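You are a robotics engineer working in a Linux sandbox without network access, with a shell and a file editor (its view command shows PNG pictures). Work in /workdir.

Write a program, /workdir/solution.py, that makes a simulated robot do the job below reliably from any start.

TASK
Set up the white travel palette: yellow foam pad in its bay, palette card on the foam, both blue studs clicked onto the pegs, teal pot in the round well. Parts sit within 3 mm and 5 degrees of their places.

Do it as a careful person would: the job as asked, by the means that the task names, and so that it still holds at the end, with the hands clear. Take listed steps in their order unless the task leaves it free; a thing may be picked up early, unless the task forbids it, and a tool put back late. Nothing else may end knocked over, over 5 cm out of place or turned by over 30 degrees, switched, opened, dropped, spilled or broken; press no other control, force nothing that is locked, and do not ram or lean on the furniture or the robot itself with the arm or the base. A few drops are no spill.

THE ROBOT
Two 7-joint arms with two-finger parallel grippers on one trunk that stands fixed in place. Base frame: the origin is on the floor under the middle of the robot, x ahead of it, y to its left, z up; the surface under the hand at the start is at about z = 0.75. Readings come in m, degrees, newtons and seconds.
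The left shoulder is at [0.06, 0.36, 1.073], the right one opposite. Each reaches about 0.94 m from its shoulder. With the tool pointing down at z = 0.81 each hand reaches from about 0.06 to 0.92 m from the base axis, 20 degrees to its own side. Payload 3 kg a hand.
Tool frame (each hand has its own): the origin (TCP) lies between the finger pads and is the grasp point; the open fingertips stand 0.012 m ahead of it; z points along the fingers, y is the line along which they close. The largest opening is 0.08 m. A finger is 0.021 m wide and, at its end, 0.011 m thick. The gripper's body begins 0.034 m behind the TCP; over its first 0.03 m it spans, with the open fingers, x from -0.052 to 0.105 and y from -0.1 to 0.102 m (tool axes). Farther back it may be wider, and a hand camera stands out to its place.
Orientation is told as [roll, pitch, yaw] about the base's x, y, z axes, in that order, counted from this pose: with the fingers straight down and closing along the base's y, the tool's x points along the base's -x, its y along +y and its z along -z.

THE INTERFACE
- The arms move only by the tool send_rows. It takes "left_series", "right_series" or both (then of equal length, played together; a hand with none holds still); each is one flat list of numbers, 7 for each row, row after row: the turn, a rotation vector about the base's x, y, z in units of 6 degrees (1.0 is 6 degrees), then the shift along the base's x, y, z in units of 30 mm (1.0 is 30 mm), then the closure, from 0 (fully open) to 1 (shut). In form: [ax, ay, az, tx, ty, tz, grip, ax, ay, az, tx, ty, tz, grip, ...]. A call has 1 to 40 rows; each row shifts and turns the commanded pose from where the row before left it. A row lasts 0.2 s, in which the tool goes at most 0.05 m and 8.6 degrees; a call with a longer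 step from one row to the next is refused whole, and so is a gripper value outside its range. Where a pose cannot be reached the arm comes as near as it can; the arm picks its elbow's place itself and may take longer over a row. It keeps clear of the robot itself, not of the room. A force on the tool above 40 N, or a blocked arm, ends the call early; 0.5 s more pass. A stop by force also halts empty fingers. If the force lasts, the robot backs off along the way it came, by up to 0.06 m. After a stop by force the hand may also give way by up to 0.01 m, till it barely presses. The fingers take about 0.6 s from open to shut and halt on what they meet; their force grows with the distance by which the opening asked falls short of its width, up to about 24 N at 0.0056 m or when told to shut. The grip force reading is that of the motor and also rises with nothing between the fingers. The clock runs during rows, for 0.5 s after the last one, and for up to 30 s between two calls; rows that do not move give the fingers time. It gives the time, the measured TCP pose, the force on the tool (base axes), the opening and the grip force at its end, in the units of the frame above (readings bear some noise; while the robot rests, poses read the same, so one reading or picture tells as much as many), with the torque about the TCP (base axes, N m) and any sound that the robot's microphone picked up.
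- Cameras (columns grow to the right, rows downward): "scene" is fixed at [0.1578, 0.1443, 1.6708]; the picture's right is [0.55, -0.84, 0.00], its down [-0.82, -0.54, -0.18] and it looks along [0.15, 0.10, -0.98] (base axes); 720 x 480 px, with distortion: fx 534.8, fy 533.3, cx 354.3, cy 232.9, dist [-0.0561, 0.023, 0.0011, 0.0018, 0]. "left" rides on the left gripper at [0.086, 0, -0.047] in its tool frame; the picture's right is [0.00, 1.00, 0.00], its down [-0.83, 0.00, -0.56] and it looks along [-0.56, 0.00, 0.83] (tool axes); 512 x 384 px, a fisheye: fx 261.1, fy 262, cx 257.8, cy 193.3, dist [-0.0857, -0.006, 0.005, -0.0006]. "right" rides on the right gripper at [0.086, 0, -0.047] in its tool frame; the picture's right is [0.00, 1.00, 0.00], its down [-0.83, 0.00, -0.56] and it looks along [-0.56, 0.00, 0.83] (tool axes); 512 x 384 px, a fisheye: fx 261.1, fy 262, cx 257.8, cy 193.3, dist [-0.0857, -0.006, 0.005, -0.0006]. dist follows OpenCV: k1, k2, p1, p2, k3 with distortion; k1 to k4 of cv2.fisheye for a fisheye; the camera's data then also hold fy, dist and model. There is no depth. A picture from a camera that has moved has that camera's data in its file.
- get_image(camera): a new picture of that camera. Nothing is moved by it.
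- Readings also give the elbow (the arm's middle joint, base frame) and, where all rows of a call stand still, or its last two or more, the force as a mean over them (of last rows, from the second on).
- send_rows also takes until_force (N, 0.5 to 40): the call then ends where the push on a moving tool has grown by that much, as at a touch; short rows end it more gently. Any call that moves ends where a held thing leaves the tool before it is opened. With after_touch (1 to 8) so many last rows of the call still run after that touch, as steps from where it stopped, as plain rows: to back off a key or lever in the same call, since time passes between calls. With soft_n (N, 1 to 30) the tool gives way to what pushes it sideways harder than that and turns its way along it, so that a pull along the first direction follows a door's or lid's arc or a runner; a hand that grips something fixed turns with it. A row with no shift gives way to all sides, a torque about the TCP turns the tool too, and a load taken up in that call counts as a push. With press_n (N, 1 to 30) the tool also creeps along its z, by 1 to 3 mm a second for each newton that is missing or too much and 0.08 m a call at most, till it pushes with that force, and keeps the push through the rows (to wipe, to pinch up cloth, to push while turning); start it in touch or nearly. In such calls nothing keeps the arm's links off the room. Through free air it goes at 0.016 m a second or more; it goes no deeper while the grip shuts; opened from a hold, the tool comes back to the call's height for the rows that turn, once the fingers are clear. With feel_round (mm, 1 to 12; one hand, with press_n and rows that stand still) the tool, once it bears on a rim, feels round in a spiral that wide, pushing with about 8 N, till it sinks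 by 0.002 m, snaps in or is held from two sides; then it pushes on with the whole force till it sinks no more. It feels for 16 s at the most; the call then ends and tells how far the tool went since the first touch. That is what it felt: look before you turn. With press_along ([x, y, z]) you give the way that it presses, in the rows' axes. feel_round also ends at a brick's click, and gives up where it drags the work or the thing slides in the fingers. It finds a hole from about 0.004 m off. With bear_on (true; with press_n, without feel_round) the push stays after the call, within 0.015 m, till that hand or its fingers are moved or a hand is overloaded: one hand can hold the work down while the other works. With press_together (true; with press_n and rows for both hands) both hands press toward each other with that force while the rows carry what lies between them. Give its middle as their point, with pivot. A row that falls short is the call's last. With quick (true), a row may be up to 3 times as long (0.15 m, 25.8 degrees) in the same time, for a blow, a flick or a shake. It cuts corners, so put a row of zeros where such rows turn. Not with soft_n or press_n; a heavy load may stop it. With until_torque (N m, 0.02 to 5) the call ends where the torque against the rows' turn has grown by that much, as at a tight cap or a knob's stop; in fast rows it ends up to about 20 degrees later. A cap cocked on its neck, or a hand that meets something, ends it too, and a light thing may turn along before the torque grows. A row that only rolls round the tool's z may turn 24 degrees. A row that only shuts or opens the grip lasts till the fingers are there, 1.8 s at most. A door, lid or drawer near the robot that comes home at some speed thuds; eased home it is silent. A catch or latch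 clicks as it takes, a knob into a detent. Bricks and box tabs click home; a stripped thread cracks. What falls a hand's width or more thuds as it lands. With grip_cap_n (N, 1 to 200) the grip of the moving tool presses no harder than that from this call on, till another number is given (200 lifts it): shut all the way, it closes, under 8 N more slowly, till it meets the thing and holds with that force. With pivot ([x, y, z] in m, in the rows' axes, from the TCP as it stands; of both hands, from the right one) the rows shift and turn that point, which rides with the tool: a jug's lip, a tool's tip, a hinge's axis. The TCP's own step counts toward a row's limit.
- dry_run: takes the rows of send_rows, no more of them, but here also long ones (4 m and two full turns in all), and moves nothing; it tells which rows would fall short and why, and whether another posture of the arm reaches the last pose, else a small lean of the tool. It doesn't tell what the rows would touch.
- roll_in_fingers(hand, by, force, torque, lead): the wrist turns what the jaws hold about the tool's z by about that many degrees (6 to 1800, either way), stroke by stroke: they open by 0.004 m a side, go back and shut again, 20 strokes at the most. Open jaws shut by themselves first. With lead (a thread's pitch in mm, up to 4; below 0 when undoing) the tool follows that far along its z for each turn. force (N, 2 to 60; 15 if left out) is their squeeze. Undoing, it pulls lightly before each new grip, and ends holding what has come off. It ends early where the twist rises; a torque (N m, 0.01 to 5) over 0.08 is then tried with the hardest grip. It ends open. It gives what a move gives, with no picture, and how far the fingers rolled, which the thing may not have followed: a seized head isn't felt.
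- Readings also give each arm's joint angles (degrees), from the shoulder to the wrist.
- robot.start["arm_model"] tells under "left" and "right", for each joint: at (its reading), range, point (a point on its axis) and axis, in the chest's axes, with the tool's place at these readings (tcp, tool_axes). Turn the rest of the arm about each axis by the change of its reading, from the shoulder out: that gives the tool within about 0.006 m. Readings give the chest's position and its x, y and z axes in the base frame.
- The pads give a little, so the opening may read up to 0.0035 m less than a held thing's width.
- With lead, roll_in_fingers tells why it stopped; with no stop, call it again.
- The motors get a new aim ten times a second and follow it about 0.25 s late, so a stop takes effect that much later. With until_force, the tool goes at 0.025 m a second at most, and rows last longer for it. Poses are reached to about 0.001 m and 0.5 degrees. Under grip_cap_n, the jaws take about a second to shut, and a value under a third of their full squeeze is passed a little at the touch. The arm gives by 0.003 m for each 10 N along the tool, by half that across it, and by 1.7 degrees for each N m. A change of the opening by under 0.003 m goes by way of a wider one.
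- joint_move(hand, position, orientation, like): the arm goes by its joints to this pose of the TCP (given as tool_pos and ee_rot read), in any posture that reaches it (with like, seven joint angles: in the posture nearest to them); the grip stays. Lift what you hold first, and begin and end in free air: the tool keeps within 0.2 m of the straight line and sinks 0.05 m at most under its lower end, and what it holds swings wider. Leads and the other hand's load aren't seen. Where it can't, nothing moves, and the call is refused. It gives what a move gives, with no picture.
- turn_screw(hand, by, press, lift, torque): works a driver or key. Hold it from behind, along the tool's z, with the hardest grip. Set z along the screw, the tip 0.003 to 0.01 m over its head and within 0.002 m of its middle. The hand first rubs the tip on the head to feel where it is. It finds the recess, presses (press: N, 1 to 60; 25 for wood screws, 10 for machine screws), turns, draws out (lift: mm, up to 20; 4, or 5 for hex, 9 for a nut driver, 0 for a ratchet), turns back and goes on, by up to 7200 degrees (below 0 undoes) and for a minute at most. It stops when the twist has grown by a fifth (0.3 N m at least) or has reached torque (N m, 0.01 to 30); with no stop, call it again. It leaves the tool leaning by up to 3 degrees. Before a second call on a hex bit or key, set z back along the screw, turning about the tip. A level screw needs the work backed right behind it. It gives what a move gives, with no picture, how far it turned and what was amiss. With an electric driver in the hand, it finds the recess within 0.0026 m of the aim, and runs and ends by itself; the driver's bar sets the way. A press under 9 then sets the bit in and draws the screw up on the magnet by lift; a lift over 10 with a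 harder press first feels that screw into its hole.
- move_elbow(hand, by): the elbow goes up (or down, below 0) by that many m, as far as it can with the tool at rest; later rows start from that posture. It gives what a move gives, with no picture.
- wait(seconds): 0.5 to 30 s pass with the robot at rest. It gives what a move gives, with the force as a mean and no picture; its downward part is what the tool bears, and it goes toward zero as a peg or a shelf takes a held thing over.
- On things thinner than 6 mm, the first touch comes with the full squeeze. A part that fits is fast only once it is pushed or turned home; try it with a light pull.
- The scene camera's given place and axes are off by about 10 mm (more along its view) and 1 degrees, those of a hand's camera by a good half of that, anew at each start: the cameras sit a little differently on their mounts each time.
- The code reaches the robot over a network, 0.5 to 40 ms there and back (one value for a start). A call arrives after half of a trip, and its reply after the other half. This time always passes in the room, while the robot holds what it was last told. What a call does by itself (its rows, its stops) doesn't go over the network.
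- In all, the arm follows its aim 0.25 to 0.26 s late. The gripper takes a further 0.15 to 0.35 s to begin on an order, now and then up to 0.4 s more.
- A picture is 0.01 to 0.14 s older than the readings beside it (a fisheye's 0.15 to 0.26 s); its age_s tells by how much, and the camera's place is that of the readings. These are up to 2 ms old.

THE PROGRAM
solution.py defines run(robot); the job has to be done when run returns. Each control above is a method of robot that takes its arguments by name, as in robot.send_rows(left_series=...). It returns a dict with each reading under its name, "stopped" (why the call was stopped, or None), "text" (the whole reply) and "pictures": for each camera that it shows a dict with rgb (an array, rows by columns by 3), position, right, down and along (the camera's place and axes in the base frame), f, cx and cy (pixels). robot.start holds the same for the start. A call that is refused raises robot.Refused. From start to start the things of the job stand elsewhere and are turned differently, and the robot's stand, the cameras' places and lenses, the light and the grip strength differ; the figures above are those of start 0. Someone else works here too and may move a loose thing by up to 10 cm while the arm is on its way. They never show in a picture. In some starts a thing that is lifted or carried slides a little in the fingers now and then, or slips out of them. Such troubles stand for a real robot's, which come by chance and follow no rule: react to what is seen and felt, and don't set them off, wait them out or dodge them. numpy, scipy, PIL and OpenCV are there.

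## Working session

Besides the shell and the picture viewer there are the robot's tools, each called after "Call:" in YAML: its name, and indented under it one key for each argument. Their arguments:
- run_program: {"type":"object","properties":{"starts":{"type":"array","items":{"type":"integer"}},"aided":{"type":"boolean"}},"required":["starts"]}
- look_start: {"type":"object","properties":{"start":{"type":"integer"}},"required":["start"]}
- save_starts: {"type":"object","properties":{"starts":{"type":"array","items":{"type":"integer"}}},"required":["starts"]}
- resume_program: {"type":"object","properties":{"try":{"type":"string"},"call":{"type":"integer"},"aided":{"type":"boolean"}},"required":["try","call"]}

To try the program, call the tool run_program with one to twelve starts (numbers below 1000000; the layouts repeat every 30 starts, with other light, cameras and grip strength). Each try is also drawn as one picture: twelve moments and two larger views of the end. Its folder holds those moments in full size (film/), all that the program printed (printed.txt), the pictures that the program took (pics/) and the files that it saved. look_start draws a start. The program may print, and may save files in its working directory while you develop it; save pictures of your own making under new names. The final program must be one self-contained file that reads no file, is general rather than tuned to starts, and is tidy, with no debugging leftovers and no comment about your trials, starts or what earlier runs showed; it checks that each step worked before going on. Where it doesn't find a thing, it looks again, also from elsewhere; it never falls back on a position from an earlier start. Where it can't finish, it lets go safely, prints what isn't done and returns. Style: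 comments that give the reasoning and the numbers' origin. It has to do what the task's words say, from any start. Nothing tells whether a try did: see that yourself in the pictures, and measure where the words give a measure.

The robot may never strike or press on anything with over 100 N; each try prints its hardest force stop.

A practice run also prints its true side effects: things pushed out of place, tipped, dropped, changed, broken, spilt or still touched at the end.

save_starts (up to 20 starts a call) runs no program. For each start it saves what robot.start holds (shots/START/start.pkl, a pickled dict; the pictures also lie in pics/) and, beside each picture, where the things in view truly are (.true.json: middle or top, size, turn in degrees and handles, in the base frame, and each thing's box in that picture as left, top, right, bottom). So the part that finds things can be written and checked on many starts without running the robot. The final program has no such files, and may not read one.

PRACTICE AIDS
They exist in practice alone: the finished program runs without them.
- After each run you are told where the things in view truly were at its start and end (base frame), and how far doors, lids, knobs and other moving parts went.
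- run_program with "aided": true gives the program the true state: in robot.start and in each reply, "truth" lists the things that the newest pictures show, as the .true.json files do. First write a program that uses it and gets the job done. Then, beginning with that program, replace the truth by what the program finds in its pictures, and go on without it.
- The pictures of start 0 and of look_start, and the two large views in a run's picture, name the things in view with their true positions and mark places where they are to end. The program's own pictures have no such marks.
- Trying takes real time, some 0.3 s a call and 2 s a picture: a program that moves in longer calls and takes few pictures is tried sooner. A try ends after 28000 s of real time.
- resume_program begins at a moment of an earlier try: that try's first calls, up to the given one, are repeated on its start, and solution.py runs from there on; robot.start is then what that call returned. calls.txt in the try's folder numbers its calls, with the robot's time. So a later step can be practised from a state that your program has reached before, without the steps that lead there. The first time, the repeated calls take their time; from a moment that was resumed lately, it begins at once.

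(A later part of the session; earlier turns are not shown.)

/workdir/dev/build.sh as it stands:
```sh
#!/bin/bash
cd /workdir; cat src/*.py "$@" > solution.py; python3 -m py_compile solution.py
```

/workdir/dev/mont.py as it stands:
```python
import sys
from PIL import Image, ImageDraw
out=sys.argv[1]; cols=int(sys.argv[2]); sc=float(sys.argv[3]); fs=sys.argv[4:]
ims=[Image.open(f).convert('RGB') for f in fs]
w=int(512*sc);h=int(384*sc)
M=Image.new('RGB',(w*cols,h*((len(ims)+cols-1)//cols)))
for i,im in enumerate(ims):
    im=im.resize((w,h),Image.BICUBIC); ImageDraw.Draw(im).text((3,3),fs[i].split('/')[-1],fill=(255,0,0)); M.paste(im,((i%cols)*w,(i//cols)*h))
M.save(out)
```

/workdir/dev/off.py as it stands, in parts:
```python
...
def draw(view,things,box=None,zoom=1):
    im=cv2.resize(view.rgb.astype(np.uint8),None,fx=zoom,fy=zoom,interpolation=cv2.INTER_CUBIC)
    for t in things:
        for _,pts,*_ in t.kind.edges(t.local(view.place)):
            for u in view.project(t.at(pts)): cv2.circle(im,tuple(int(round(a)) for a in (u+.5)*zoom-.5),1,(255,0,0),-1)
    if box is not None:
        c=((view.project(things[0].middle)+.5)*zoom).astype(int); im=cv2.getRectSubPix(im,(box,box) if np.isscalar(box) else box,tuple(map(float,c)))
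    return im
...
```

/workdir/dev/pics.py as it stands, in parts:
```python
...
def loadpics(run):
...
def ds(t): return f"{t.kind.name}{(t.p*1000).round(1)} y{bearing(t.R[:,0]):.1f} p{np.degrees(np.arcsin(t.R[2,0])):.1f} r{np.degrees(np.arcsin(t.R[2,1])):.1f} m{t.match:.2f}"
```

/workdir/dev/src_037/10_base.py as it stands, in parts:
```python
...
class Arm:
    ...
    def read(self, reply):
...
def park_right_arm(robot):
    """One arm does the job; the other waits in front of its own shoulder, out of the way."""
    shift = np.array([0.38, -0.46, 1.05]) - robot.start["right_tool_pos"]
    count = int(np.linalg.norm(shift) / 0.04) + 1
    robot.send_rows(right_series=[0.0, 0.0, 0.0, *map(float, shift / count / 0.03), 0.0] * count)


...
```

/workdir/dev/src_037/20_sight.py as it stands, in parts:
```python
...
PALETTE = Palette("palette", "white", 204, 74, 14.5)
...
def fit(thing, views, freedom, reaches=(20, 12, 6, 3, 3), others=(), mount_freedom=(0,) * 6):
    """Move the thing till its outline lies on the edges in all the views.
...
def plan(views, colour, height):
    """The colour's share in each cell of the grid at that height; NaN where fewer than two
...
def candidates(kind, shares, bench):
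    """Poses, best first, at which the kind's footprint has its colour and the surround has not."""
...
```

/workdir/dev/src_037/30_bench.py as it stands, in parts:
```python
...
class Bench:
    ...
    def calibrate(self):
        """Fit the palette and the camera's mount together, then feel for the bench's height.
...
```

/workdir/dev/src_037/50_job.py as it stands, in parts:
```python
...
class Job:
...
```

Call:
run_program:
  starts: [1044,1045,1046,1047,1048,1049,1050,1051,1052,1053,1054,1055]

```text
start 1044: the program ran to its end; ended at 441 s after 228 calls; force stops 0; side effects: none; picture: runs/037_start1044/film.png
truly, at the start (base frame, m): travel palette middle [0.641, 0.19, 0.761], turned 91.0 degrees; yellow foam pad middle [0.841, 0.311, 0.762], turned -70.0 degrees; palette card middle [0.854, 0.332, 0.761], turned -70.0 degrees; teal water pot middle [0.734, 0.234, 0.765], turned 4.0 degrees; blue press stud middle [0.8, 0.13, 0.757], turned -123.0 degrees; blue press stud middle [0.796, 0.198, 0.757], turned 23.0 degrees; pad rest middle [0.7, 0.392, 0.757], turned -90.0 degrees; round battlement middle [0.49, 0.628, 0.749], turned 0.0 degrees; bottle cap middle [0.895, -0.265, 0.808], turned -82.0 degrees; model barrel middle [0.878, -0.012, 0.77], turned -90.0 degrees; model crate middle [0.9, -0.085, 0.767], turned -78.0 degrees; blue capped turret middle [0.414, 0.69, 0.761], turned 0.0 degrees; light flesh paint bottle middle [0.895, -0.265, 0.784], turned -82.0 degrees; short castle wall middle [0.492, 0.728, 0.761], turned 94.0 degrees
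truly, at the end (base frame, m): travel palette middle [0.64, 0.189, 0.761], turned 91.0 degrees; yellow foam pad middle [0.641, 0.167, 0.761], turned -89.0 degrees; palette card middle [0.64, 0.167, 0.764], turned -89.0 degrees; teal water pot middle [0.639, 0.269, 0.771], turned -3.0 degrees; blue press stud middle [0.64, 0.231, 0.772], turned -123.0 degrees; blue press stud middle [0.641, 0.103, 0.772], turned 23.0 degrees; pad rest middle [0.7, 0.392, 0.757], turned -90.0 degrees; model altar middle [0.915, 0.09, 0.766], turned -118.0 degrees; model barrel middle [0.878, -0.012, 0.77], turned -90.0 degrees; work mat middle [0.945, 0.01, 0.751], turned -90.0 degrees; model tower middle [1.005, 0.105, 0.788], turned -90.0 degrees
truly, parts that move: top desk drawer unit drawer slides from 0 (shut) to 315 (open) mm: 0 at the start, 0 to 0 on the way, 0 at the end; second desk drawer unit drawer slides from 0 (shut) to 315 (open) mm: 0 at the start, 0 to 0 on the way, 0 at the end

start 1045: the program ran to its end; ended at 526 s after 250 calls; force stops 0; side effects: none; picture: runs/037_start1045/film.png
truly, at the start (base frame, m): travel palette middle [0.578, 0.23, 0.761], turned -88.0 degrees; yellow foam pad middle [0.764, 0.462, 0.766], turned -130.0 degrees; palette card middle [0.694, 0.282, 0.759], turned 173.0 degrees; teal water pot middle [0.738, 0.159, 0.765], turned -27.0 degrees; blue press stud middle [0.554, 0.435, 0.757], turned 102.0 degrees; round battlement middle [0.44, 0.628, 0.749], turned 0.0 degrees; blue capped turret middle [0.364, 0.69, 0.761], turned 0.0 degrees; pad rest middle [0.652, 0.407, 0.757], turned -91.0 degrees; short castle wall middle [0.442, 0.728, 0.761], turned 94.0 degrees; gate pier middle [0.368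, 0.76, 0.767], turned 7.0 degrees; model barrel middle [0.828, -0.012, 0.77], turned -90.0 degrees; model altar middle [0.865, 0.09, 0.766], turned -118.0 degrees; model crate middle [0.85, -0.085, 0.767], turned -78.0 degrees; castle base middle [0.19, 0.695, 0.752], turned 0.0 degrees; work mat middle [0.895, 0.01, 0.751], turned -90.0 degrees; model wall middle [0.925, 0.012, 0.77], turned -66.0 degrees
truly, at the end (base frame, m): travel palette middle [0.577, 0.23, 0.761], turned -88.0 degrees; yellow foam pad middle [0.577, 0.252, 0.761], turned 92.0 degrees; palette card middle [0.576, 0.252, 0.764], turned 92.0 degrees; teal water pot middle [0.58, 0.152, 0.771], turned -26.0 degrees; blue press stud middle [0.574, 0.316, 0.772], turned 93.0 degrees; blue press stud middle [0.578, 0.188, 0.772], turned -130.0 degrees; pad rest middle [0.652, 0.407, 0.757], turned -91.0 degrees; model altar middle [0.865, 0.09, 0.766], turned -118.0 degrees; model barrel middle [0.828, -0.012, 0.77], turned -90.0 degrees; palette lid middle [0.901, 0.376, 0.756], turned -90.0 degrees
truly, parts that move: top desk drawer unit drawer slides from 0 (shut) to 315 (open) mm: 0 at the start, 0 to 0 on the way, 0 at the end; second desk drawer unit drawer slides from 0 (shut) to 315 (open) mm: 0 at the start, 0 to 0 on the way, 0 at the end; third desk drawer unit drawer slides from 0 (shut) to 315 (open) mm: 0 at the start, 0 to 0 on the way, 0 at the end

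start 1046: the program ran to its end; ended at 2124 s after 731 calls; force stops 0; side effects: none; picture: runs/037_start1046/film.png
truly, at the start (base frame, m): travel palette middle [0.634, 0.202, 0.761], turned -92.0 degrees; yellow foam pad middle [0.637, 0.434, 0.766], turned -125.0 degrees; palette card middle [0.847, 0.22, 0.758], turned -7.0 degrees; teal water pot middle [0.705, 0.013, 0.765], turned 3.0 degrees; blue press stud middle [0.748, 0.26, 0.757], turned 15.0 degrees; blue press stud middle [0.821, 0.357, 0.757], turned -158.0 degrees; pad rest middle [0.7, 0.392, 0.757], turned -90.0 degrees; model barrel middle [0.878, -0.012, 0.77], turned -90.0 degrees; model crate middle [0.9, -0.085, 0.767], turned -78.0 degrees; round battlement middle [0.49, 0.628, 0.749], turned 0.0 degrees; bottle cap middle [0.895, -0.265, 0.808], turned -82.0 degrees; light flesh paint bottle middle [0.895, -0.265, 0.784], turned -82.0 degrees; blue capped turret middle [0.414, 0.69, 0.761], turned 0.0 degrees; model altar middle [0.915, 0.09, 0.766], turned -118.0 degrees; work mat middle [0.945, 0.01, 0.751], turned -90.0 degrees; model wall middle [0.975, 0.012, 0.77], turned -66.0 degrees
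truly, at the end (base frame, m): travel palette middle [0.69, 0.178, 0.761], turned -86.0 degrees; yellow foam pad middle [0.622, 0.438, 0.761], turned -124.0 degrees; palette card middle [0.847, 0.22, 0.758], turned -7.0 degrees; teal water pot middle [0.705, 0.013, 0.765], turned 3.0 degrees; blue press stud middle [0.748, 0.26, 0.757], turned 15.0 degrees; blue press stud middle [0.821, 0.357, 0.757], turned -158.0 degrees; pad rest middle [0.704, 0.39, 0.757], turned -90.0 degrees
truly, parts that move: top desk drawer unit drawer slides from 0 (shut) to 315 (open) mm: 0 at the start, 0 to 0 on the way, 0 at the end; second desk drawer unit drawer slides from 0 (shut) to 315 (open) mm: 0 at the start, 0 to 0 on the way, 0 at the end
Not done: foam pad in its bay, card on the foam, stud on the outer peg, stud on the inner peg, pot in the well. Reason: Stuck('the parts do not stay in their places')

start 1047: the program ran to its end; ended at 431 s after 214 calls; force stops 0; side effects: none; picture: runs/037_start1047/film.png
truly, at the start (base frame, m): travel palette middle [0.526, 0.174, 0.761], turned -91.0 degrees; yellow foam pad middle [0.524, 0.442, 0.764], turned 168.0 degrees; palette card middle [0.693, 0.277, 0.758], turned 49.0 degrees; teal water pot middle [0.651, 0.043, 0.765], turned 7.0 degrees; blue press stud middle [0.56, 0.028, 0.757], turned -133.0 degrees; blue press stud middle [0.524, 0.312, 0.757], turned -166.0 degrees; pad rest middle [0.55, 0.392, 0.757], turned -90.0 degrees; model barrel middle [0.728, -0.012, 0.77], turned -90.0 degrees; model crate middle [0.75, -0.085, 0.767], turned -78.0 degrees; model altar middle [0.765, 0.09, 0.766], turned -118.0 degrees; work mat middle [0.795, 0.01, 0.751], turned -90.0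 degrees; bottle cap middle [0.745, -0.265, 0.808], turned -82.0 degrees; model wall middle [0.825, 0.012, 0.77], turned -66.0 degrees; light flesh paint bottle middle [0.745, -0.265, 0.784], turned -82.0 degrees; model pillar middle [0.86, -0.075, 0.779], turned -65.0 degrees; model tower middle [0.855, 0.105, 0.788], turned -90.0 degrees
truly, at the end (base frame, m): travel palette middle [0.526, 0.174, 0.761], turned -91.0 degrees; yellow foam pad middle [0.526, 0.197, 0.761], turned 89.0 degrees; palette card middle [0.526, 0.196, 0.764], turned 89.0 degrees; teal water pot middle [0.524, 0.096, 0.771], turned 6.0 degrees; blue press stud middle [0.525, 0.132, 0.772], turned -134.0 degrees; blue press stud middle [0.528, 0.26, 0.772], turned -175.0 degrees; pad rest middle [0.55, 0.392, 0.757], turned -90.0 degrees; model altar middle [0.765, 0.09, 0.766], turned -118.0 degrees; model barrel middle [0.728, -0.012, 0.77], turned -90.0 degrees; work mat middle [0.795, 0.01, 0.751], turned -90.0 degrees; model tower middle [0.855, 0.105, 0.788], turned -90.0 degrees; model wall middle [0.825, 0.012, 0.77], turned -66.0 degrees; model crate middle [0.75, -0.085, 0.767], turned -78.0 degrees; palette lid middle [0.824, 0.362, 0.756], turned -88.0 degrees

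start 1048: the program ran to its end; ended at 437 s after 216 calls; force stops 1, the hardest at 40 N; side effects: none; picture: runs/037_start1048/film.png
truly, at the start (base frame, m): travel palette middle [0.502, 0.252, 0.761], turned 86.0 degrees; yellow foam pad middle [0.706, 0.44, 0.766], turned -47.0 degrees; palette card middle [0.497, 0.544, 0.75], turned -112.0 degrees; teal water pot middle [0.588, 0.236, 0.765], turned 80.0 degrees; blue press stud middle [0.611, 0.395, 0.757], turned 22.0 degrees; blue press stud middle [0.645, 0.28, 0.757], turned -70.0 degrees; model barrel middle [0.728, 0.088, 0.77], turned -90.0 degrees; model crate middle [0.75, 0.015, 0.767], turned -78.0 degrees; bottle cap middle [0.745, -0.165, 0.808], turned -82.0 degrees; light flesh paint bottle middle [0.745, -0.165, 0.784], turned -82.0 degrees; work mat middle [0.795, 0.11, 0.751], turned -90.0 degrees; pad rest middle [0.596, 0.509, 0.757], turned -99.0 degrees; model altar middle [0.765, 0.19, 0.766], turned -118.0 degrees; model wall middle [0.825, 0.112, 0.77], turned -66.0 degrees; model pillar middle [0.86, 0.025, 0.779], turned -65.0 degrees; round battlement middle [0.34, 0.728, 0.749], turned 0.0 degrees
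truly, at the end (base frame, m): travel palette middle [0.503, 0.252, 0.761], turned 86.0 degrees; yellow foam pad middle [0.501, 0.229, 0.761], turned -94.0 degrees; palette card middle [0.5, 0.23, 0.764], turned -94.0 degrees; teal water pot middle [0.508, 0.33, 0.771], turned 90.0 degrees; blue press stud middle [0.496, 0.166, 0.772], turned 3.0 degrees; blue press stud middle [0.506, 0.294, 0.772], turned -66.0 degrees; pad rest middle [0.596, 0.509, 0.757], turned -99.0 degrees; model altar middle [0.765, 0.19, 0.766], turned -118.0 degrees; model barrel middle [0.728, 0.088, 0.77], turned -90.0 degrees; work mat middle [0.795, 0.11, 0.751], turned -90.0 degrees; model crate middle [0.75, 0.015, 0.767], turned -78.0 degrees; model tower middle [0.855, 0.205, 0.788], turned -90.0 degrees; model wall middle [0.825, 0.112, 0.77], turned -66.0 degrees

start 1049: the program ran to its end; ended at 721 s after 337 calls; force stops 0; side effects: none; picture: runs/037_start1049/film.png
truly, at the start (base frame, m): travel palette middle [0.349, 0.303, 0.761], turned 77.0 degrees; yellow foam pad middle [0.397, 0.637, 0.762], turned 167.0 degrees; palette card middle [0.535, 0.43, 0.759], turned 16.0 degrees; teal water pot middle [0.455, 0.296, 0.765], turned -4.0 degrees; blue press stud middle [0.381, 0.442, 0.757], turned -97.0 degrees; pad rest middle [0.4, 0.542, 0.757], turned -90.0 degrees; model barrel middle [0.578, 0.138, 0.77], turned -90.0 degrees; model crate middle [0.6, 0.065, 0.767], turned -78.0 degrees; bottle cap middle [0.595, -0.115, 0.808], turned -82.0 degrees; palette lid middle [0.657, 0.518, 0.756], turned -87.0 degrees; work mat middle [0.645, 0.16, 0.751], turned -90.0 degrees; model wall middle [0.675, 0.162, 0.77], turned -66.0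 degrees; light flesh paint bottle middle [0.595, -0.115, 0.784], turned -82.0 degrees; model altar middle [0.615, 0.24, 0.766], turned -118.0 degrees; model pillar middle [0.71, 0.075, 0.779], turned -65.0 degrees; model tower middle [0.705, 0.255, 0.788], turned -90.0 degrees
truly, at the end (base frame, m): travel palette middle [0.35, 0.303, 0.761], turned 76.0 degrees; yellow foam pad middle [0.344, 0.282, 0.761], turned 76.0 degrees; palette card middle [0.344, 0.282, 0.764], turned -103.0 degrees; teal water pot middle [0.368, 0.38, 0.771], turned 12.0 degrees; blue press stud middle [0.359, 0.344, 0.772], turned -68.0 degrees; blue press stud middle [0.33, 0.22, 0.772], turned -140.0 degrees; pad rest middle [0.4, 0.542, 0.757], turned -90.0 degrees; model altar middle [0.615, 0.24, 0.766], turned -118.0 degrees; model barrel middle [0.578, 0.138, 0.77], turned -90.0 degrees; model tower middle [0.705, 0.255, 0.788], turned -90.0 degrees; work mat middle [0.645, 0.16, 0.751], turned -90.0 degrees; palette lid middle [0.657, 0.518, 0.756], turned -87.0 degrees; model wall middle [0.675, 0.162, 0.77], turned -66.0 degrees; model crate middle [0.6, 0.065, 0.767], turned -78.0 degrees

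start 1050: the program ran to its end; ended at 570 s after 267 calls; force stops 0; side effects: none; picture: runs/037_start1050/film.png
truly, at the start (base frame, m): travel palette middle [0.34, 0.152, 0.761], turned 95.0 degrees; yellow foam pad middle [0.295, 0.429, 0.761], turned -175.0 degrees; palette card middle [0.428, 0.476, 0.75], turned 0.0 degrees; teal water pot middle [0.47, 0.171, 0.766], turned -63.0 degrees; blue press stud middle [0.444, 0.341, 0.757], turned 100.0 degrees; blue press stud middle [0.425, 0.083, 0.757], turned 59.0 degrees; model wall middle [0.604, 0.022, 0.77], turned -68.0 degrees; model barrel middle [0.506, 0.001, 0.77], turned -92.0 degrees; model pillar middle [0.636, -0.067, 0.779], turned -67.0 degrees; model crate middle [0.526, -0.073, 0.767], turned -80.0 degrees; model tower middle [0.637, 0.114, 0.788], turned -92.0 degrees; work mat middle [0.574, 0.021, 0.751], turned -92.0 degrees; model altar middle [0.547, 0.102, 0.766], turned -120.0 degrees; bottle cap middle [0.545, -0.265, 0.808], turned -82.0 degrees; light flesh paint bottle middle [0.545, -0.265, 0.784], turned -82.0 degrees; pad rest middle [0.35, 0.37, 0.757], turned -89.0 degrees
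truly, at the end (base frame, m): travel palette middle [0.34, 0.152, 0.761], turned 95.0 degrees; yellow foam pad middle [0.341, 0.129, 0.761], turned -85.0 degrees; palette card middle [0.341, 0.129, 0.764], turned -86.0 degrees; teal water pot middle [0.334, 0.23, 0.771], turned -56.0 degrees; blue press stud middle [0.346, 0.066, 0.772], turned 60.0 degrees; blue press stud middle [0.336, 0.194, 0.772], turned 56.0 degrees; bottle cap middle [0.545, -0.265, 0.808], turned -82.0 degrees; model barrel middle [0.506, 0.001, 0.77], turned -92.0 degrees; model crate middle [0.526, -0.073, 0.767], turned -80.0 degrees; light flesh paint bottle middle [0.545, -0.265, 0.784], turned -82.0 degrees; model wall middle [0.604, 0.022, 0.77], turned -68.0 degrees; model altar middle [0.547, 0.102, 0.766], turned -120.0 degrees; work mat middle [0.574, 0.021, 0.751], turned -92.0 degrees; model pillar middle [0.636, -0.067, 0.779], turned -67.0 degrees; model tower middle [0.637, 0.114, 0.788], turned -92.0 degrees
truly, parts that move: second desk drawer unit drawer slides from 0 (shut) to 315 (open) mm: 0 at the start, 0 to 0 on the way, 0 at the end

start 1051: the program ran to its end; ended at 590 s after 275 calls; force stops 0; side effects: none; picture: runs/037_start1051/film.png
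truly, at the start (base frame, m): travel palette middle [0.691, 0.206, 0.761], turned 76.0 degrees; yellow foam pad middle [0.816, 0.412, 0.761], turned -19.0 degrees; palette card middle [0.889, 0.341, 0.761], turned 101.0 degrees; teal water pot middle [0.81, 0.231, 0.765], turned -5.0 degrees; blue press stud middle [0.663, 0.04, 0.757], turned 144.0 degrees; blue press stud middle [0.621, 0.36, 0.757], turned 145.0 degrees; pad rest middle [0.7, 0.442, 0.757], turned -90.0 degrees; round battlement middle [0.49, 0.678, 0.749], turned 0.0 degrees
truly, at the end (base frame, m): travel palette middle [0.69, 0.206, 0.761], turned 76.0 degrees; yellow foam pad middle [0.685, 0.184, 0.761], turned -104.0 degrees; palette card middle [0.685, 0.184, 0.764], turned 76.0 degrees; teal water pot middle [0.709, 0.282, 0.771], turned -12.0 degrees; blue press stud middle [0.7, 0.246, 0.772], turned 160.0 degrees; blue press stud middle [0.67, 0.122, 0.772], turned 129.0 degrees; pad rest middle [0.7, 0.442, 0.757], turned -90.0 degrees; model altar middle [0.915, 0.14, 0.766], turned -118.0 degrees; model barrel middle [0.878, 0.038, 0.77], turned -90.0 degrees; work mat middle [0.945, 0.06, 0.751], turned -90.0 degrees; model tower middle [1.005, 0.155, 0.788], turned -90.0 degrees; model crate middle [0.9, -0.035, 0.767], turned -78.0 degrees; model wall middle [0.975, 0.062, 0.77], turned -66.0 degrees; palette lid middle [0.996, 0.409, 0.756], turned -89.0 degrees
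truly, parts that move: top desk drawer unit drawer slides from 0 (shut) to 315 (open) mm: 0 at the start, 0 to 0 on the way, 0 at the end; second desk drawer unit drawer slides from 0 (shut) to 315 (open) mm: 0 at the start, 0 to 0 on the way, 0 at the end

start 1052: the program ran to its end; ended at 449 s after 228 calls; force stops 0; side effects: none; picture: runs/037_start1052/film.png
truly, at the start (base frame, m): travel palette middle [0.598, 0.113, 0.761], turned -108.0 degrees; yellow foam pad middle [0.686, 0.392, 0.767], turned -45.0 degrees; palette card middle [0.74, 0.293, 0.75], turned 88.0 degrees; teal water pot middle [0.652, -0.04, 0.765], turned -63.0 degrees; blue press stud middle [0.637, 0.425, 0.757], turned 3.0 degrees; blue press stud middle [0.706, 0.015, 0.757], turned -67.0 degrees; model barrel middle [0.828, -0.062, 0.77], turned -90.0 degrees; round battlement middle [0.44, 0.578, 0.749], turned 0.0 degrees; model altar middle [0.865, 0.04, 0.766], turned -118.0 degrees; model crate middle [0.85, -0.135, 0.767], turned -78.0 degrees; blue capped turret middle [0.364, 0.64, 0.761], turned 0.0 degrees; short castle wall middle [0.442, 0.678, 0.761], turned 94.0 degrees; work mat middle [0.895, -0.04, 0.751], turned -90.0 degrees; pad rest middle [0.65, 0.342, 0.757], turned -90.0 degrees; model wall middle [0.925, -0.038, 0.77], turned -66.0 degrees; model tower middle [0.955, 0.055, 0.788], turned -90.0 degrees
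truly, at the end (base frame, m): travel palette middle [0.598, 0.113, 0.761], turned -108.0 degrees; yellow foam pad middle [0.605, 0.134, 0.761], turned -108.0 degrees; palette card middle [0.604, 0.135, 0.764], turned 72.0 degrees; teal water pot middle [0.574, 0.038, 0.771], turned -62.0 degrees; blue press stud middle [0.625, 0.194, 0.772], turned -22.0 degrees; blue press stud middle [0.584, 0.073, 0.772], turned -70.0 degrees; pad rest middle [0.65, 0.342, 0.757], turned -90.0 degrees; model altar middle [0.865, 0.04, 0.766], turned -118.0 degrees; model barrel middle [0.828, -0.062, 0.77], turned -90.0 degrees; work mat middle [0.895, -0.04, 0.751], turned -90.0 degrees; model crate middle [0.85, -0.135, 0.767], turned -78.0 degrees; model tower middle [0.955, 0.055, 0.788], turned -90.0 degrees; model wall middle [0.925, -0.038, 0.77], turned -66.0 degrees; palette lid middle [0.9, 0.315, 0.756], turned -89.0 degrees
truly, parts that move: top desk drawer unit drawer slides from 0 (shut) to 315 (open) mm: 0 at the start, 0 to 0 on the way, 0 at the end; second desk drawer unit drawer slides from 0 (shut) to 315 (open) mm: 0 at the start, 0 to 0 on the way, 0 at the end

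start 1053: the program ran to its end; ended at 605 s after 286 calls; force stops 0; side effects: none; picture: runs/037_start1053/film.png
truly, at the start (base frame, m): travel palette middle [0.65, 0.108, 0.761], turned -85.0 degrees; yellow foam pad middle [0.872, 0.176, 0.764], turned -79.0 degrees; palette card middle [0.846, 0.202, 0.758], turned -151.0 degrees; teal water pot middle [0.786, 0.031, 0.765], turned 33.0 degrees; blue press stud middle [0.807, 0.304, 0.757], turned 50.0 degrees; blue press stud middle [0.743, 0.187, 0.757], turned 2.0 degrees; pad rest middle [0.7, 0.342, 0.757], turned -90.0 degrees; round battlement middle [0.49, 0.578, 0.749], turned 0.0 degrees; model barrel middle [0.878, -0.062, 0.77], turned -90.0 degrees; model crate middle [0.9, -0.135, 0.767], turned -78.0 degrees; blue capped turret middle [0.414, 0.64, 0.761], turned 0.0 degrees; short castle wall middle [0.492, 0.678, 0.761], turned 94.0 degrees; bottle cap middle [0.895, -0.315, 0.808], turned -82.0 degrees; light flesh paint bottle middle [0.895, -0.315, 0.784], turned -82.0 degrees; model altar middle [0.915, 0.04, 0.766], turned -118.0 degrees; work mat middle [0.945, -0.04, 0.751], turned -90.0 degrees
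truly, at the end (base frame, m): travel palette middle [0.623, 0.104, 0.761], turned -88.0 degrees; yellow foam pad middle [0.622, 0.127, 0.761], turned -88.0 degrees; palette card middle [0.622, 0.127, 0.764], turned 92.0 degrees; teal water pot middle [0.626, 0.026, 0.771], turned 13.0 degrees; blue press stud middle [0.625, 0.063, 0.772], turned 30.0 degrees; blue press stud middle [0.619, 0.19, 0.772], turned 4.0 degrees; pad rest middle [0.7, 0.342, 0.757], turned -90.0 degrees; model altar middle [0.915, 0.04, 0.766], turned -118.0 degrees; model barrel middle [0.878, -0.062, 0.77], turned -90.0 degrees; work mat middle [0.945, -0.04, 0.751], turned -90.0 degrees; model crate middle [0.9, -0.135, 0.767], turned -78.0 degrees
truly, parts that move: top desk drawer unit drawer slides from 0 (shut) to 315 (open) mm: 0 at the start, 0 to 0 on the way, 0 at the end; second desk drawer unit drawer slides from 0 (shut) to 315 (open) mm: 0 at the start, 0 to 0 on the way, 0 at the end

start 1054: the program ran to its end; ended at 41 s after 14 calls; force stops 2, the hardest at 40 N; side effects: none; picture: runs/037_start1054/film.png
truly, at the start (base frame, m): travel palette middle [0.363, 0.104, 0.761], turned -82.0 degrees; yellow foam pad middle [0.441, 0.434, 0.761], turned 42.0 degrees; palette card middle [0.484, 0.215, 0.75], turned 81.0 degrees; teal water pot middle [0.472, 0.102, 0.765], turned 9.0 degrees; blue press stud middle [0.373, 0.258, 0.757], turned -54.0 degrees; blue press stud middle [0.387, -0.054, 0.757], turned 170.0 degrees; pad rest middle [0.406, 0.348, 0.757], turned -94.0 degrees; model barrel middle [0.578, -0.062, 0.77], turned -90.0 degrees; palette lid middle [0.65, 0.315, 0.756], turned -89.0 degrees; model wall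 middle [0.675, -0.038, 0.77], turned -66.0 degrees; model crate middle [0.6, -0.135, 0.767], turned -78.0 degrees; model altar middle [0.615, 0.04, 0.766], turned -118.0 degrees; model tower middle [0.705, 0.055, 0.788], turned -90.0 degrees; work mat middle [0.645, -0.04, 0.751], turned -90.0 degrees; model pillar middle [0.71, -0.125, 0.779], turned -65.0 degrees; bottle cap middle [0.595, -0.315, 0.808], turned -82.0 degrees
truly, at the end (base frame, m): travel palette middle [0.363, 0.104, 0.761], turned -82.0 degrees; yellow foam pad middle [0.441, 0.434, 0.761], turned 42.0 degrees; palette card middle [0.484, 0.215, 0.75], turned 81.0 degrees; teal water pot middle [0.472, 0.102, 0.765], turned 9.0 degrees; blue press stud middle [0.373, 0.258, 0.757], turned -54.0 degrees; blue press stud middle [0.387, -0.054, 0.757], turned 170.0 degrees; bottle cap middle [0.595, -0.315, 0.808], turned -82.0 degrees; light flesh paint bottle middle [0.595, -0.315, 0.784], turned -82.0 degrees; pad rest middle [0.406, 0.348, 0.757], turned -94.0 degrees; palette lid middle [0.65, 0.315, 0.756], turned -89.0 degrees; model altar middle [0.615, 0.04, 0.766], turned -118.0 degrees
Not done: foam pad in its bay, card on the foam, stud on the outer peg, stud on the inner peg, pot in the well. Reason: Lost('no view is in reach')

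start 1055: the program ran to its end; ended at 407 s after 195 calls; force stops 0; side effects: none; picture: runs/037_start1055/film.png
truly, at the start (base frame, m): travel palette middle [0.62, 0.176, 0.761], turned -90.0 degrees; yellow foam pad middle [0.597, 0.431, 0.753], turned -174.0 degrees; palette card middle [0.787, 0.368, 0.757], turned -112.0 degrees; teal water pot middle [0.679, -0.068, 0.765], turned -32.0 degrees; blue press stud middle [0.727, 0.249, 0.757], turned 44.0 degrees; blue press stud middle [0.77, 0.15, 0.757], turned 169.0 degrees; round battlement middle [0.44, 0.578, 0.749], turned 0.0 degrees; blue capped turret middle [0.364, 0.64, 0.761], turned 0.0 degrees; pad rest middle [0.65, 0.342, 0.757], turned -90.0 degrees; short castle wall middle [0.442, 0.678, 0.761], turned 94.0 degrees; gate pier middle [0.368, 0.71, 0.767], turned 7.0 degrees; model barrel middle [0.828, -0.062, 0.77], turned -90.0 degrees; castle base middle [0.19, 0.645, 0.752], turned 0.0 degrees
truly, at the end (base frame, m): travel palette middle [0.62, 0.176, 0.761], turned -90.0 degrees; yellow foam pad middle [0.62, 0.198, 0.761], turned 89.0 degrees; palette card middle [0.619, 0.198, 0.764], turned -90.0 degrees; teal water pot middle [0.619, 0.097, 0.771], turned -26.0 degrees; blue press stud middle [0.62, 0.262, 0.772], turned 37.0 degrees; blue press stud middle [0.619, 0.134, 0.772], turned 169.0 degrees; pad rest middle [0.65, 0.342, 0.757], turned -90.0 degrees; model altar middle [0.865, 0.04, 0.766], turned -118.0 degrees; model barrel middle [0.828, -0.062, 0.77], turned -90.0 degrees; model tower middle [0.955, 0.055, 0.788], turned -90.0 degrees; palette lid middle [0.946, 0.297, 0.756], turned -83.0 degrees; work mat middle [0.895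, -0.04, 0.751], turned -90.0 degrees; model wall middle [0.925, -0.038, 0.77], turned -66.0 degrees
truly, parts that move: top desk drawer unit drawer slides from 0 (shut) to 315 (open) mm: 0 at the start, 0 to 0 on the way, 0 at the end; second desk drawer unit drawer slides from 0 (shut) to 315 (open) mm: 0 at the start, 0 to 0 on the way, 0 at the end
```

```bash
cd /workdir; cat runs/037_start1054/calls.txt; cat runs/037_start1054/printed.txt; ls runs/037_start1054/pics runs/037_start1054/film
```

```text
1 3.0 s send_rows
2 5.9 s send_rows
3 5.9 s get_image
4 10.4 s send_rows
5 13.7 s send_rows
6 16.5 s send_rows
7 20.0 s send_rows
8 23.4 s send_rows
9 26.9 s send_rows
10 31.6 s send_rows
11 37.2 s send_rows
12 38.5 s send_rows
13 39.2 s send_rows
14 40.7 s send_rows
Not done: foam pad in its bay, card on the foam, stud on the outer peg, stud on the inner peg, pot in the well. Reason: Lost('no view is in reach')
runs/037_start1054/film:
00_0s.png
01_6s.png
02_6s.png
03_14s.png
04_14s.png
05_20s.png
06_20s.png
07_27s.png
08_27s.png
09_37s.png
10_37s.png
11_41s.png

runs/037_start1054/pics:
000_left.json
000_left.png
000_right.json
000_right.png
000_scene.json
000_scene.png
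004_left.json
004_left.png
```

View /workdir/runs/037_start1054/film.png

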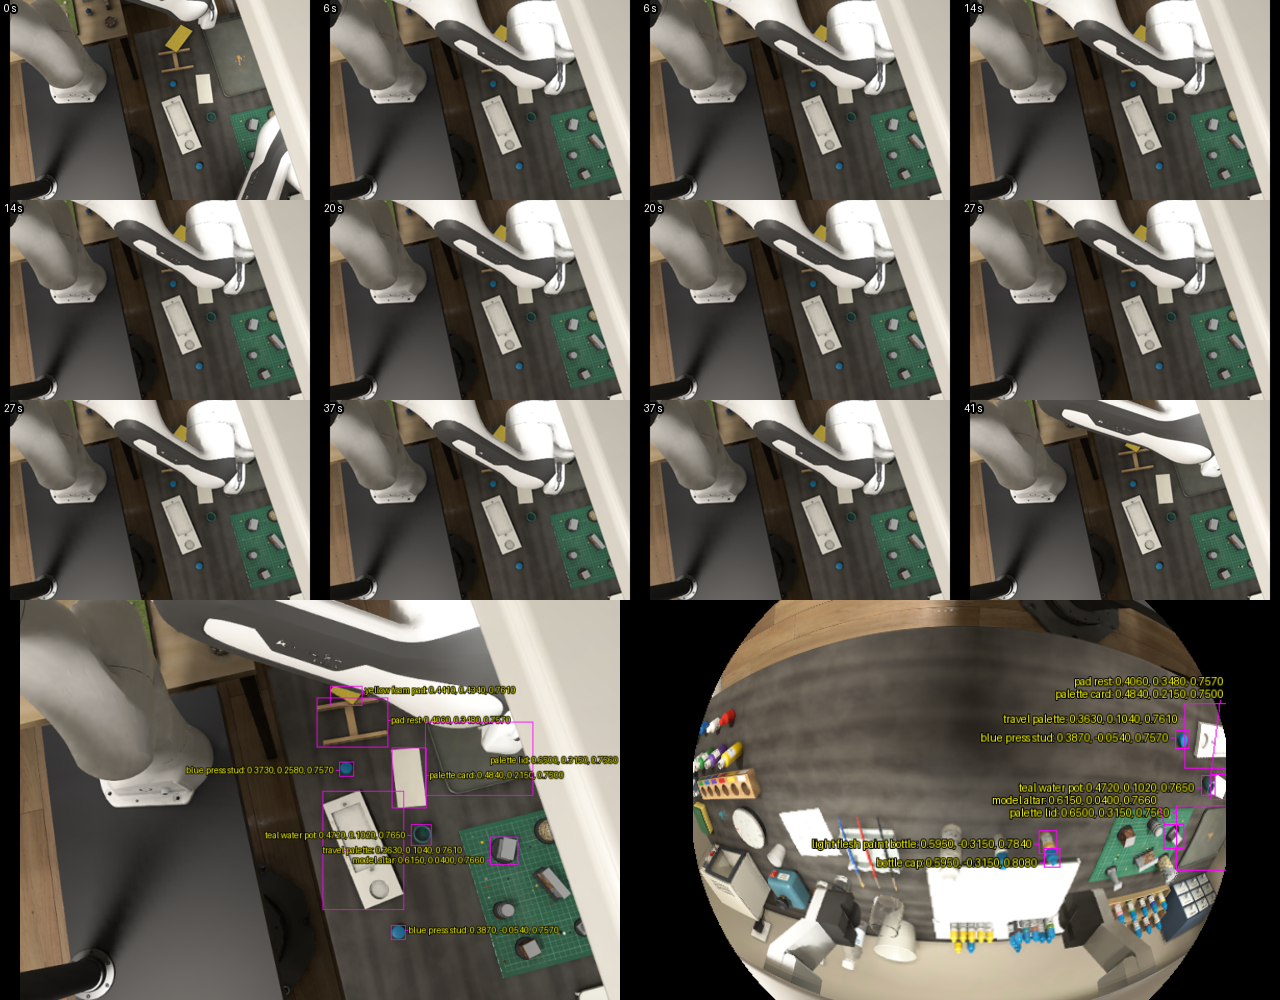

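```bash
cd /workdir && python3 dev/mont.py dev/v.png 2 1 runs/037_start1054/film/00_0s.png runs/037_start1054/film/01_6s.png runs/037_start1054/film/09_37s.png runs/037_start1054/film/11_41s.png; python3 dev/mont.py dev/m0.png 3 1 runs/037_start1054/pics/000_left.png runs/037_start1054/pics/004_left.png runs/037_start1054/pics/000_right.png; cat runs/037_start1054/pics/004_left.json; cat runs/037_start1054/pics/000_left.json; cat runs/037_start1054/pics/000_scene.json
```

```text
{"position": [0.4263, 0.24, 1.0551], "right": [0.3055, 0.9522, -0.0041], "down": [0.7882, -0.2503, 0.5622], "along": [0.5343, -0.175, -0.8269], "f": 261.1, "cx": 257.8, "cy": 193.3, "fy": 262.0, "dist": [-0.0857, -0.006, 0.005, -0.0006], "model": "fisheye", "age_s": 0.176}{"position": [0.3876, 0.414, 1.0515], "right": [-0.0005, 1.0, -0.0015], "down": [0.8266, 0.0012, 0.5627], "along": [0.5627, -0.0009, -0.8266], "f": 261.1, "cx": 257.8, "cy": 193.3, "fy": 262.0, "dist": [-0.0857, -0.006, 0.005, -0.0006], "model": "fisheye", "age_s": 0.179}{"position": [0.2645, 0.0036, 1.7075], "right": [0.9662, -0.2578, 0.0], "down": [-0.2515, -0.9425, -0.22], "along": [0.0567, 0.2125, -0.9755], "f": 623.1, "cx": 354.3, "cy": 232.9, "fy": 621.3, "dist": [-0.0561, 0.023, 0.0011, 0.0018, 0], "model": "radial", "age_s": 0.077}
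```

View /workdir/dev/v.png

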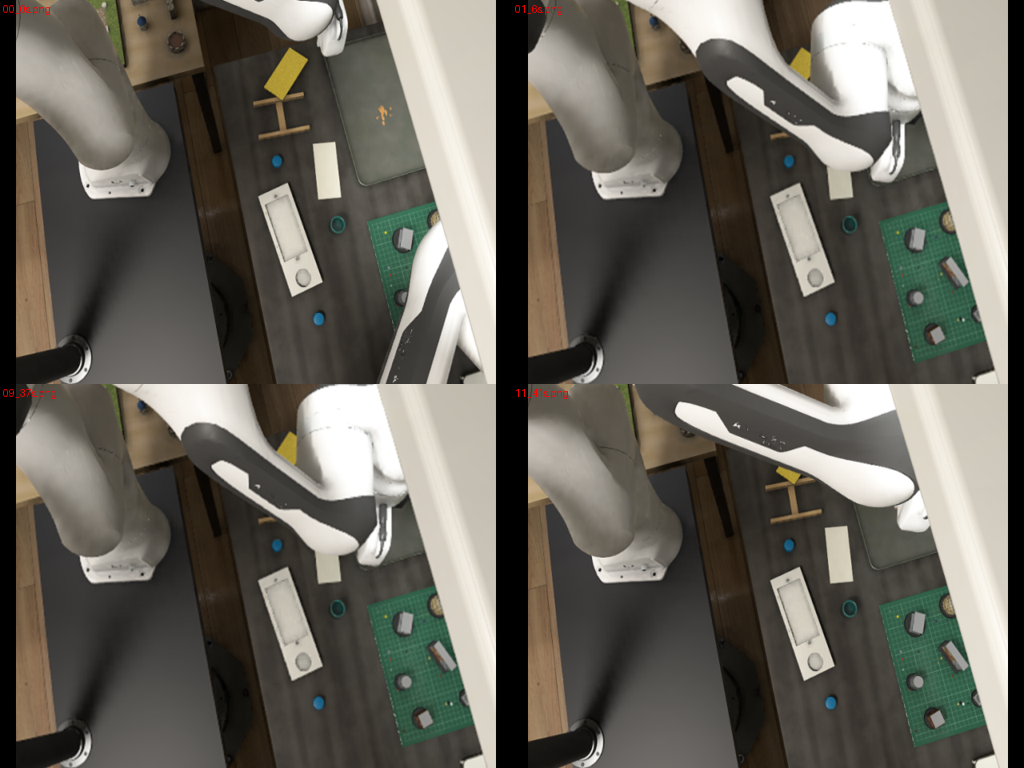

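View /workdir/dev/m0.png

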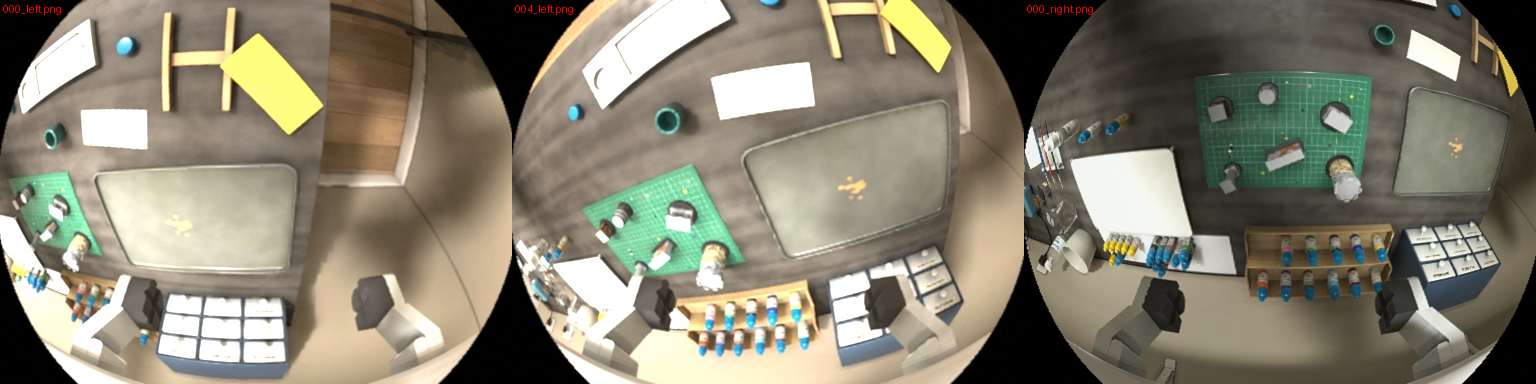

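```bash
cd /workdir && cat > dev/x10.py <<'EOF'


# ======== dev: full replies of the first moves ========
import pickle as _pk
class _Tell:
    def __init__(s,r): s.__dict__['r']=r; s.__dict__['f']=open('replies.txt','w')
    def __getattr__(s,k):
        v=getattr(s.r,k)
        if k in('start','Refused'): return v
        def f(*a,**kw):
            r=v(*a,**kw)
            if k!='get_image': print('==',k,len(kw.get('left_series',[]))//7,'\n',r['text'],file=s.f,flush=True)
            return r
        return f
def run(robot):
    _pk.dump(robot.start,open('start.pkl','wb'))
    robot=_Tell(robot)
    park_right_arm(robot); job=Job(robot)
    try: job.bench.calibrate()
    except Exception as e: print(repr(e))
EOF
dev/build.sh dev/x10.py
```

```text
(no output)
```

Call:
run_program:
  starts: [1054]
  aided: true

```text
start 1054: the program ran to its end; ended at 36 s after 11 calls; force stops 2, the hardest at 44 N; side effects: none; picture: runs/038_start1054/film.png
truly, at the start (base frame, m): travel palette middle [0.363, 0.104, 0.761], turned -82.0 degrees; yellow foam pad middle [0.441, 0.434, 0.761], turned 42.0 degrees; palette card middle [0.484, 0.215, 0.75], turned 81.0 degrees; teal water pot middle [0.472, 0.102, 0.765], turned 9.0 degrees; blue press stud middle [0.373, 0.258, 0.757], turned -54.0 degrees; blue press stud middle [0.387, -0.054, 0.757], turned 170.0 degrees; pad rest middle [0.406, 0.348, 0.757], turned -94.0 degrees; model barrel middle [0.578, -0.062, 0.77], turned -90.0 degrees; palette lid middle [0.65, 0.315, 0.756], turned -89.0 degrees; model wall middle [0.675, -0.038, 0.77], turned -66.0 degrees; model crate middle [0.6, -0.135, 0.767], turned -78.0 degrees; model altar middle [0.615, 0.04, 0.766], turned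 -118.0 degrees; model tower middle [0.705, 0.055, 0.788], turned -90.0 degrees; work mat middle [0.645, -0.04, 0.751], turned -90.0 degrees; model pillar middle [0.71, -0.125, 0.779], turned -65.0 degrees; bottle cap middle [0.595, -0.315, 0.808], turned -82.0 degrees
truly, at the end (base frame, m): travel palette middle [0.363, 0.104, 0.761], turned -82.0 degrees; yellow foam pad middle [0.441, 0.434, 0.761], turned 42.0 degrees; palette card middle [0.484, 0.215, 0.75], turned 81.0 degrees; teal water pot middle [0.472, 0.102, 0.765], turned 9.0 degrees; blue press stud middle [0.373, 0.258, 0.757], turned -54.0 degrees; blue press stud middle [0.387, -0.054, 0.757], turned 170.0 degrees; pad rest middle [0.406, 0.348, 0.757], turned -94.0 degrees; palette lid middle [0.65, 0.315, 0.756], turned -89.0 degrees; model altar middle [0.615, 0.04, 0.766], turned -118.0 degrees; model tower middle [0.705, 0.055, 0.788], turned -90.0 degrees; bottle cap middle [0.595, -0.315, 0.808], turned -82.0 degrees; model barrel middle [0.578, -0.062, 0.77], turned -90.0 degrees; light flesh paint bottle middle [0.595, -0.315, 0.784], turned -82.0 degrees; model wall middle [0.675, -0.038, 0.77], turned -66.0 degrees; work mat middle [0.645, -0.04, 0.751], turned -90.0 degrees; model crate middle [0.6, -0.135, 0.767], turned -78.0 degrees
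Lost('no view is in reach')
```

```bash
cd /workdir && dev/build.sh && cut -c1-330 runs/038_start1054/replies.txt | grep -v -E '^ ?(right_|chest|left_grip|left_wrist)' | head -120
```

```text
== send_rows 0 
 time_s: 3.0
left_tool_pos: [0.4745, 0.4143, 1.0035]
left_ee_rot: [0.0, 0.0, 0.0]
left_force: [-0.4, -0.4, -1.0]
left_joint angles: [-9.7, -17.2, 2.2, 148.0, 0.9, 49.2, -8.1]
left_elbow: [0.0479, 0.3553, 1.3996]
right joints allow a turn about the tool's z of: [190.0, -250.0]
== send_rows 12 
 time_s: 5.9
left_tool_pos: [0.5088, 0.2136, 1.0071]
left_ee_rot: [-0.2, 0.1, -17.8]
left_force: [0.1, -0.1, 1.2]
left_mean force: [-0.11, -0.09, -0.01]
left_joint angles: [3.0, -8.5, 14.9, 138.1, 3.1, 50.2, -2.1]
left_elbow: [0.0929, 0.3373, 1.3957]
left joints allow a turn about the tool's z of: [210.0, -120.0]
== send_rows 18 
 time_s: 9.7
left_tool_pos: [0.7553, 0.2463, 0.905]
left_ee_rot: [-4.5, -4.4, 36.6]
left_force: [-0.9, 0.2, -0.1]
left_joint angles: [4.7, 34.9, 5.3, 95.4, -4.3, 43.7, 48.3]
left_elbow: [0.3036, 0.3339, 1.2843]
left joints allow a turn about the tool's z of: [280.0, -100.0]
the left wrist leant on something, up to 22 N
stops so far: 1
stopped in row 10 (left hand): the arm was blocked; the commanded pose is now the measured one
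== send_rows 14 
 time_s: 13.1
left_tool_pos: [0.5086, 0.215, 1.0071]
left_ee_rot: [0.0, -0.3, -18.0]
left_force: [-0.3, 0.4, 0.2]
left_mean force: [-0.09, 0.07, 0.33]
left_joint angles: [3.0, -8.7, 14.8, 138.5, 3.0, 49.7, -2.3]
left_elbow: [0.0917, 0.3366, 1.3992]
left joints allow a turn about the tool's z of: [210.0, -120.0]
the left wrist leant on something, up to 6 N
stops so far: 1
== send_rows 17 
 time_s: 15.8
left_tool_pos: [0.8302, 0.2434, 0.8873]
left_ee_rot: [0.6, -16.5, -8.5]
left_force: [-2.0, 0.0, 1.8]
left_joint angles: [2.8, 46.0, 7.4, 82.5, -9.6, 35.5, 5.7]
left_elbow: [0.3453, 0.3363, 1.2354]
left joints allow a turn about the tool's z of: [240.0, -140.0]
stops so far: 2, the hardest at 44 N
stopped in row 12 (left hand): the force on the tool passed its limit at 44 N (the readings are from after the stop); the commanded pose is now the measured one
== send_rows 15 
 time_s: 19.4
left_tool_pos: [0.5091, 0.2149, 1.0076]
left_ee_rot: [-0.2, 0.1, -18.1]
left_force: [0.3, 0.0, 0.1]
left_mean force: [-0.18, 0.0, 0.13]
left_joint angles: [3.2, -8.5, 14.5, 138.1, 3.0, 50.3, -2.5]
left_elbow: [0.089, 0.3383, 1.3995]
left joints allow a turn about the tool's z of: [210.0, -120.0]
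stops so far: 2, the hardest at 44 N
== send_rows 18 
 time_s: 22.0
left_tool_pos: [0.8093, 0.2195, 0.9325]
left_ee_rot: [18.8, -10.4, -69.6]
left_force: [-0.3, 0.1, -0.1]
left_joint angles: [-0.3, 38.2, 12.8, 91.8, -16.4, 30.2, -46.9]
left_elbow: [0.3194, 0.3466, 1.2748]
left joints allow a turn about the tool's z of: [180.0, -200.0]
the left wrist leant on something, up to 45 N
hardest press of base, trunk or arm so far: 38 N
stops so far: 3, the hardest at 44 N
stopped in row 11 (left hand): the arm was blocked (hand on something outside); the commanded pose is now the measured one
== send_rows 15 
 time_s: 25.5
left_tool_pos: [0.5084, 0.2167, 1.0079]
left_ee_rot: [0.2, 0.4, -18.0]
left_force: [-0.2, -0.4, 0.1]
left_mean force: [-0.11, 0.03, -0.06]
left_joint angles: [3.8, -8.5, 13.8, 138.0, 2.4, 50.6, -2.1]
left_elbow: [0.0906, 0.3365, 1.3962]
left joints allow a turn about the tool's z of: [210.0, -120.0]
the left wrist leant on something, up to 13 N
hardest press of base, trunk or arm so far: 38 N
stops so far: 3, the hardest at 44 N
== send_rows 29 
 time_s: 30.2
left_tool_pos: [0.8511, 0.2396, 0.8751]
left_ee_rot: [15.7, 19.3, -145.6]
left_force: [-0.3, 1.1, 1.8]
left_joint angles: [-6.9, 51.0, 19.2, 81.4, -30.2, 27.0, -121.6]
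left_elbow: [0.3564, 0.367, 1.2117]
left joints allow a turn about the tool's z of: [100.0, -280.0]
hardest press of base, trunk or arm so far: 38 N
stops so far: 4, the hardest at 44 N
stopped in row 21 (left hand): the force on the tool passed its limit at 40 N (the readings are from after the stop); the commanded pose is now the measured one
== send_rows 25 
 time_s: 35.7
left_tool_pos: [0.5087, 0.213, 1.0061]
left_ee_rot: [0.2, -0.3, -18.1]
left_force: [-0.2, 0.3, 0.1]
left_mean force: [-0.22, -0.04, 0.11]
left_joint angles: [3.8, -8.4, 14.3, 138.3, 2.5, 49.6, -1.8]
left_elbow: [0.0909, 0.3389, 1.3961]
left joints allow a turn about the tool's z of: [210.0, -120.0]
hardest press of base, trunk or arm so far: 38 N
stops so far: 4, the hardest at 44 N
```

```bash
cd /workdir && cat > dev/h12.py <<'EOF'
exec(open('/workdir/dev/pics.py').read())
arm,eye,V=loadpics('037_start1054'); v=V[4]; views=[v]
shares=np.fmax(*(plan(views,c,.75+PALETTE.height) for c in("white","yellow")))
F=[]
for g in candidates(PALETTE,shares,.75):
    f=fit(g,views,(15,15,15,0,0,8)); print(ds(g),'->',ds(f),round(f.evidence/74,2)); F.append(f)
im=draw(v,F,zoom=2)
s=np.nan_to_num(shares,nan=.3); s=cv2.resize(np.uint8(s[::-1,::-1]*255),(768*520//440,768))
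cv2.imwrite('dev/v.png',np.hstack([im[...,::-1],np.dstack([s]*3)]))
EOF
python3 dev/h12.py
```

```text
palette[360.  95. 750.] y98.0 p0.0 r0.0 m0.52 -> palette[360.5 102.2 756.3] y97.9 p0.0 r0.0 m1.00 0.77
palette[462.5 172.5 750. ] y78.4 p0.0 r0.0 m0.49 -> palette[462.2 172.2 735.3] y77.3 p0.0 r0.0 m0.22 -0.05
palette[932.5 260.  750. ] y0.0 p0.0 r0.0 m0.47 -> palette[945.8 257.4 745.2] y-2.0 p0.0 r0.0 m0.85 0.8
palette[367.5  42.5 750. ] y98.0 p0.0 r0.0 m0.46 -> palette[365.6  73.  760. ] y97.9 p0.0 r0.0 m0.72 0.48
```

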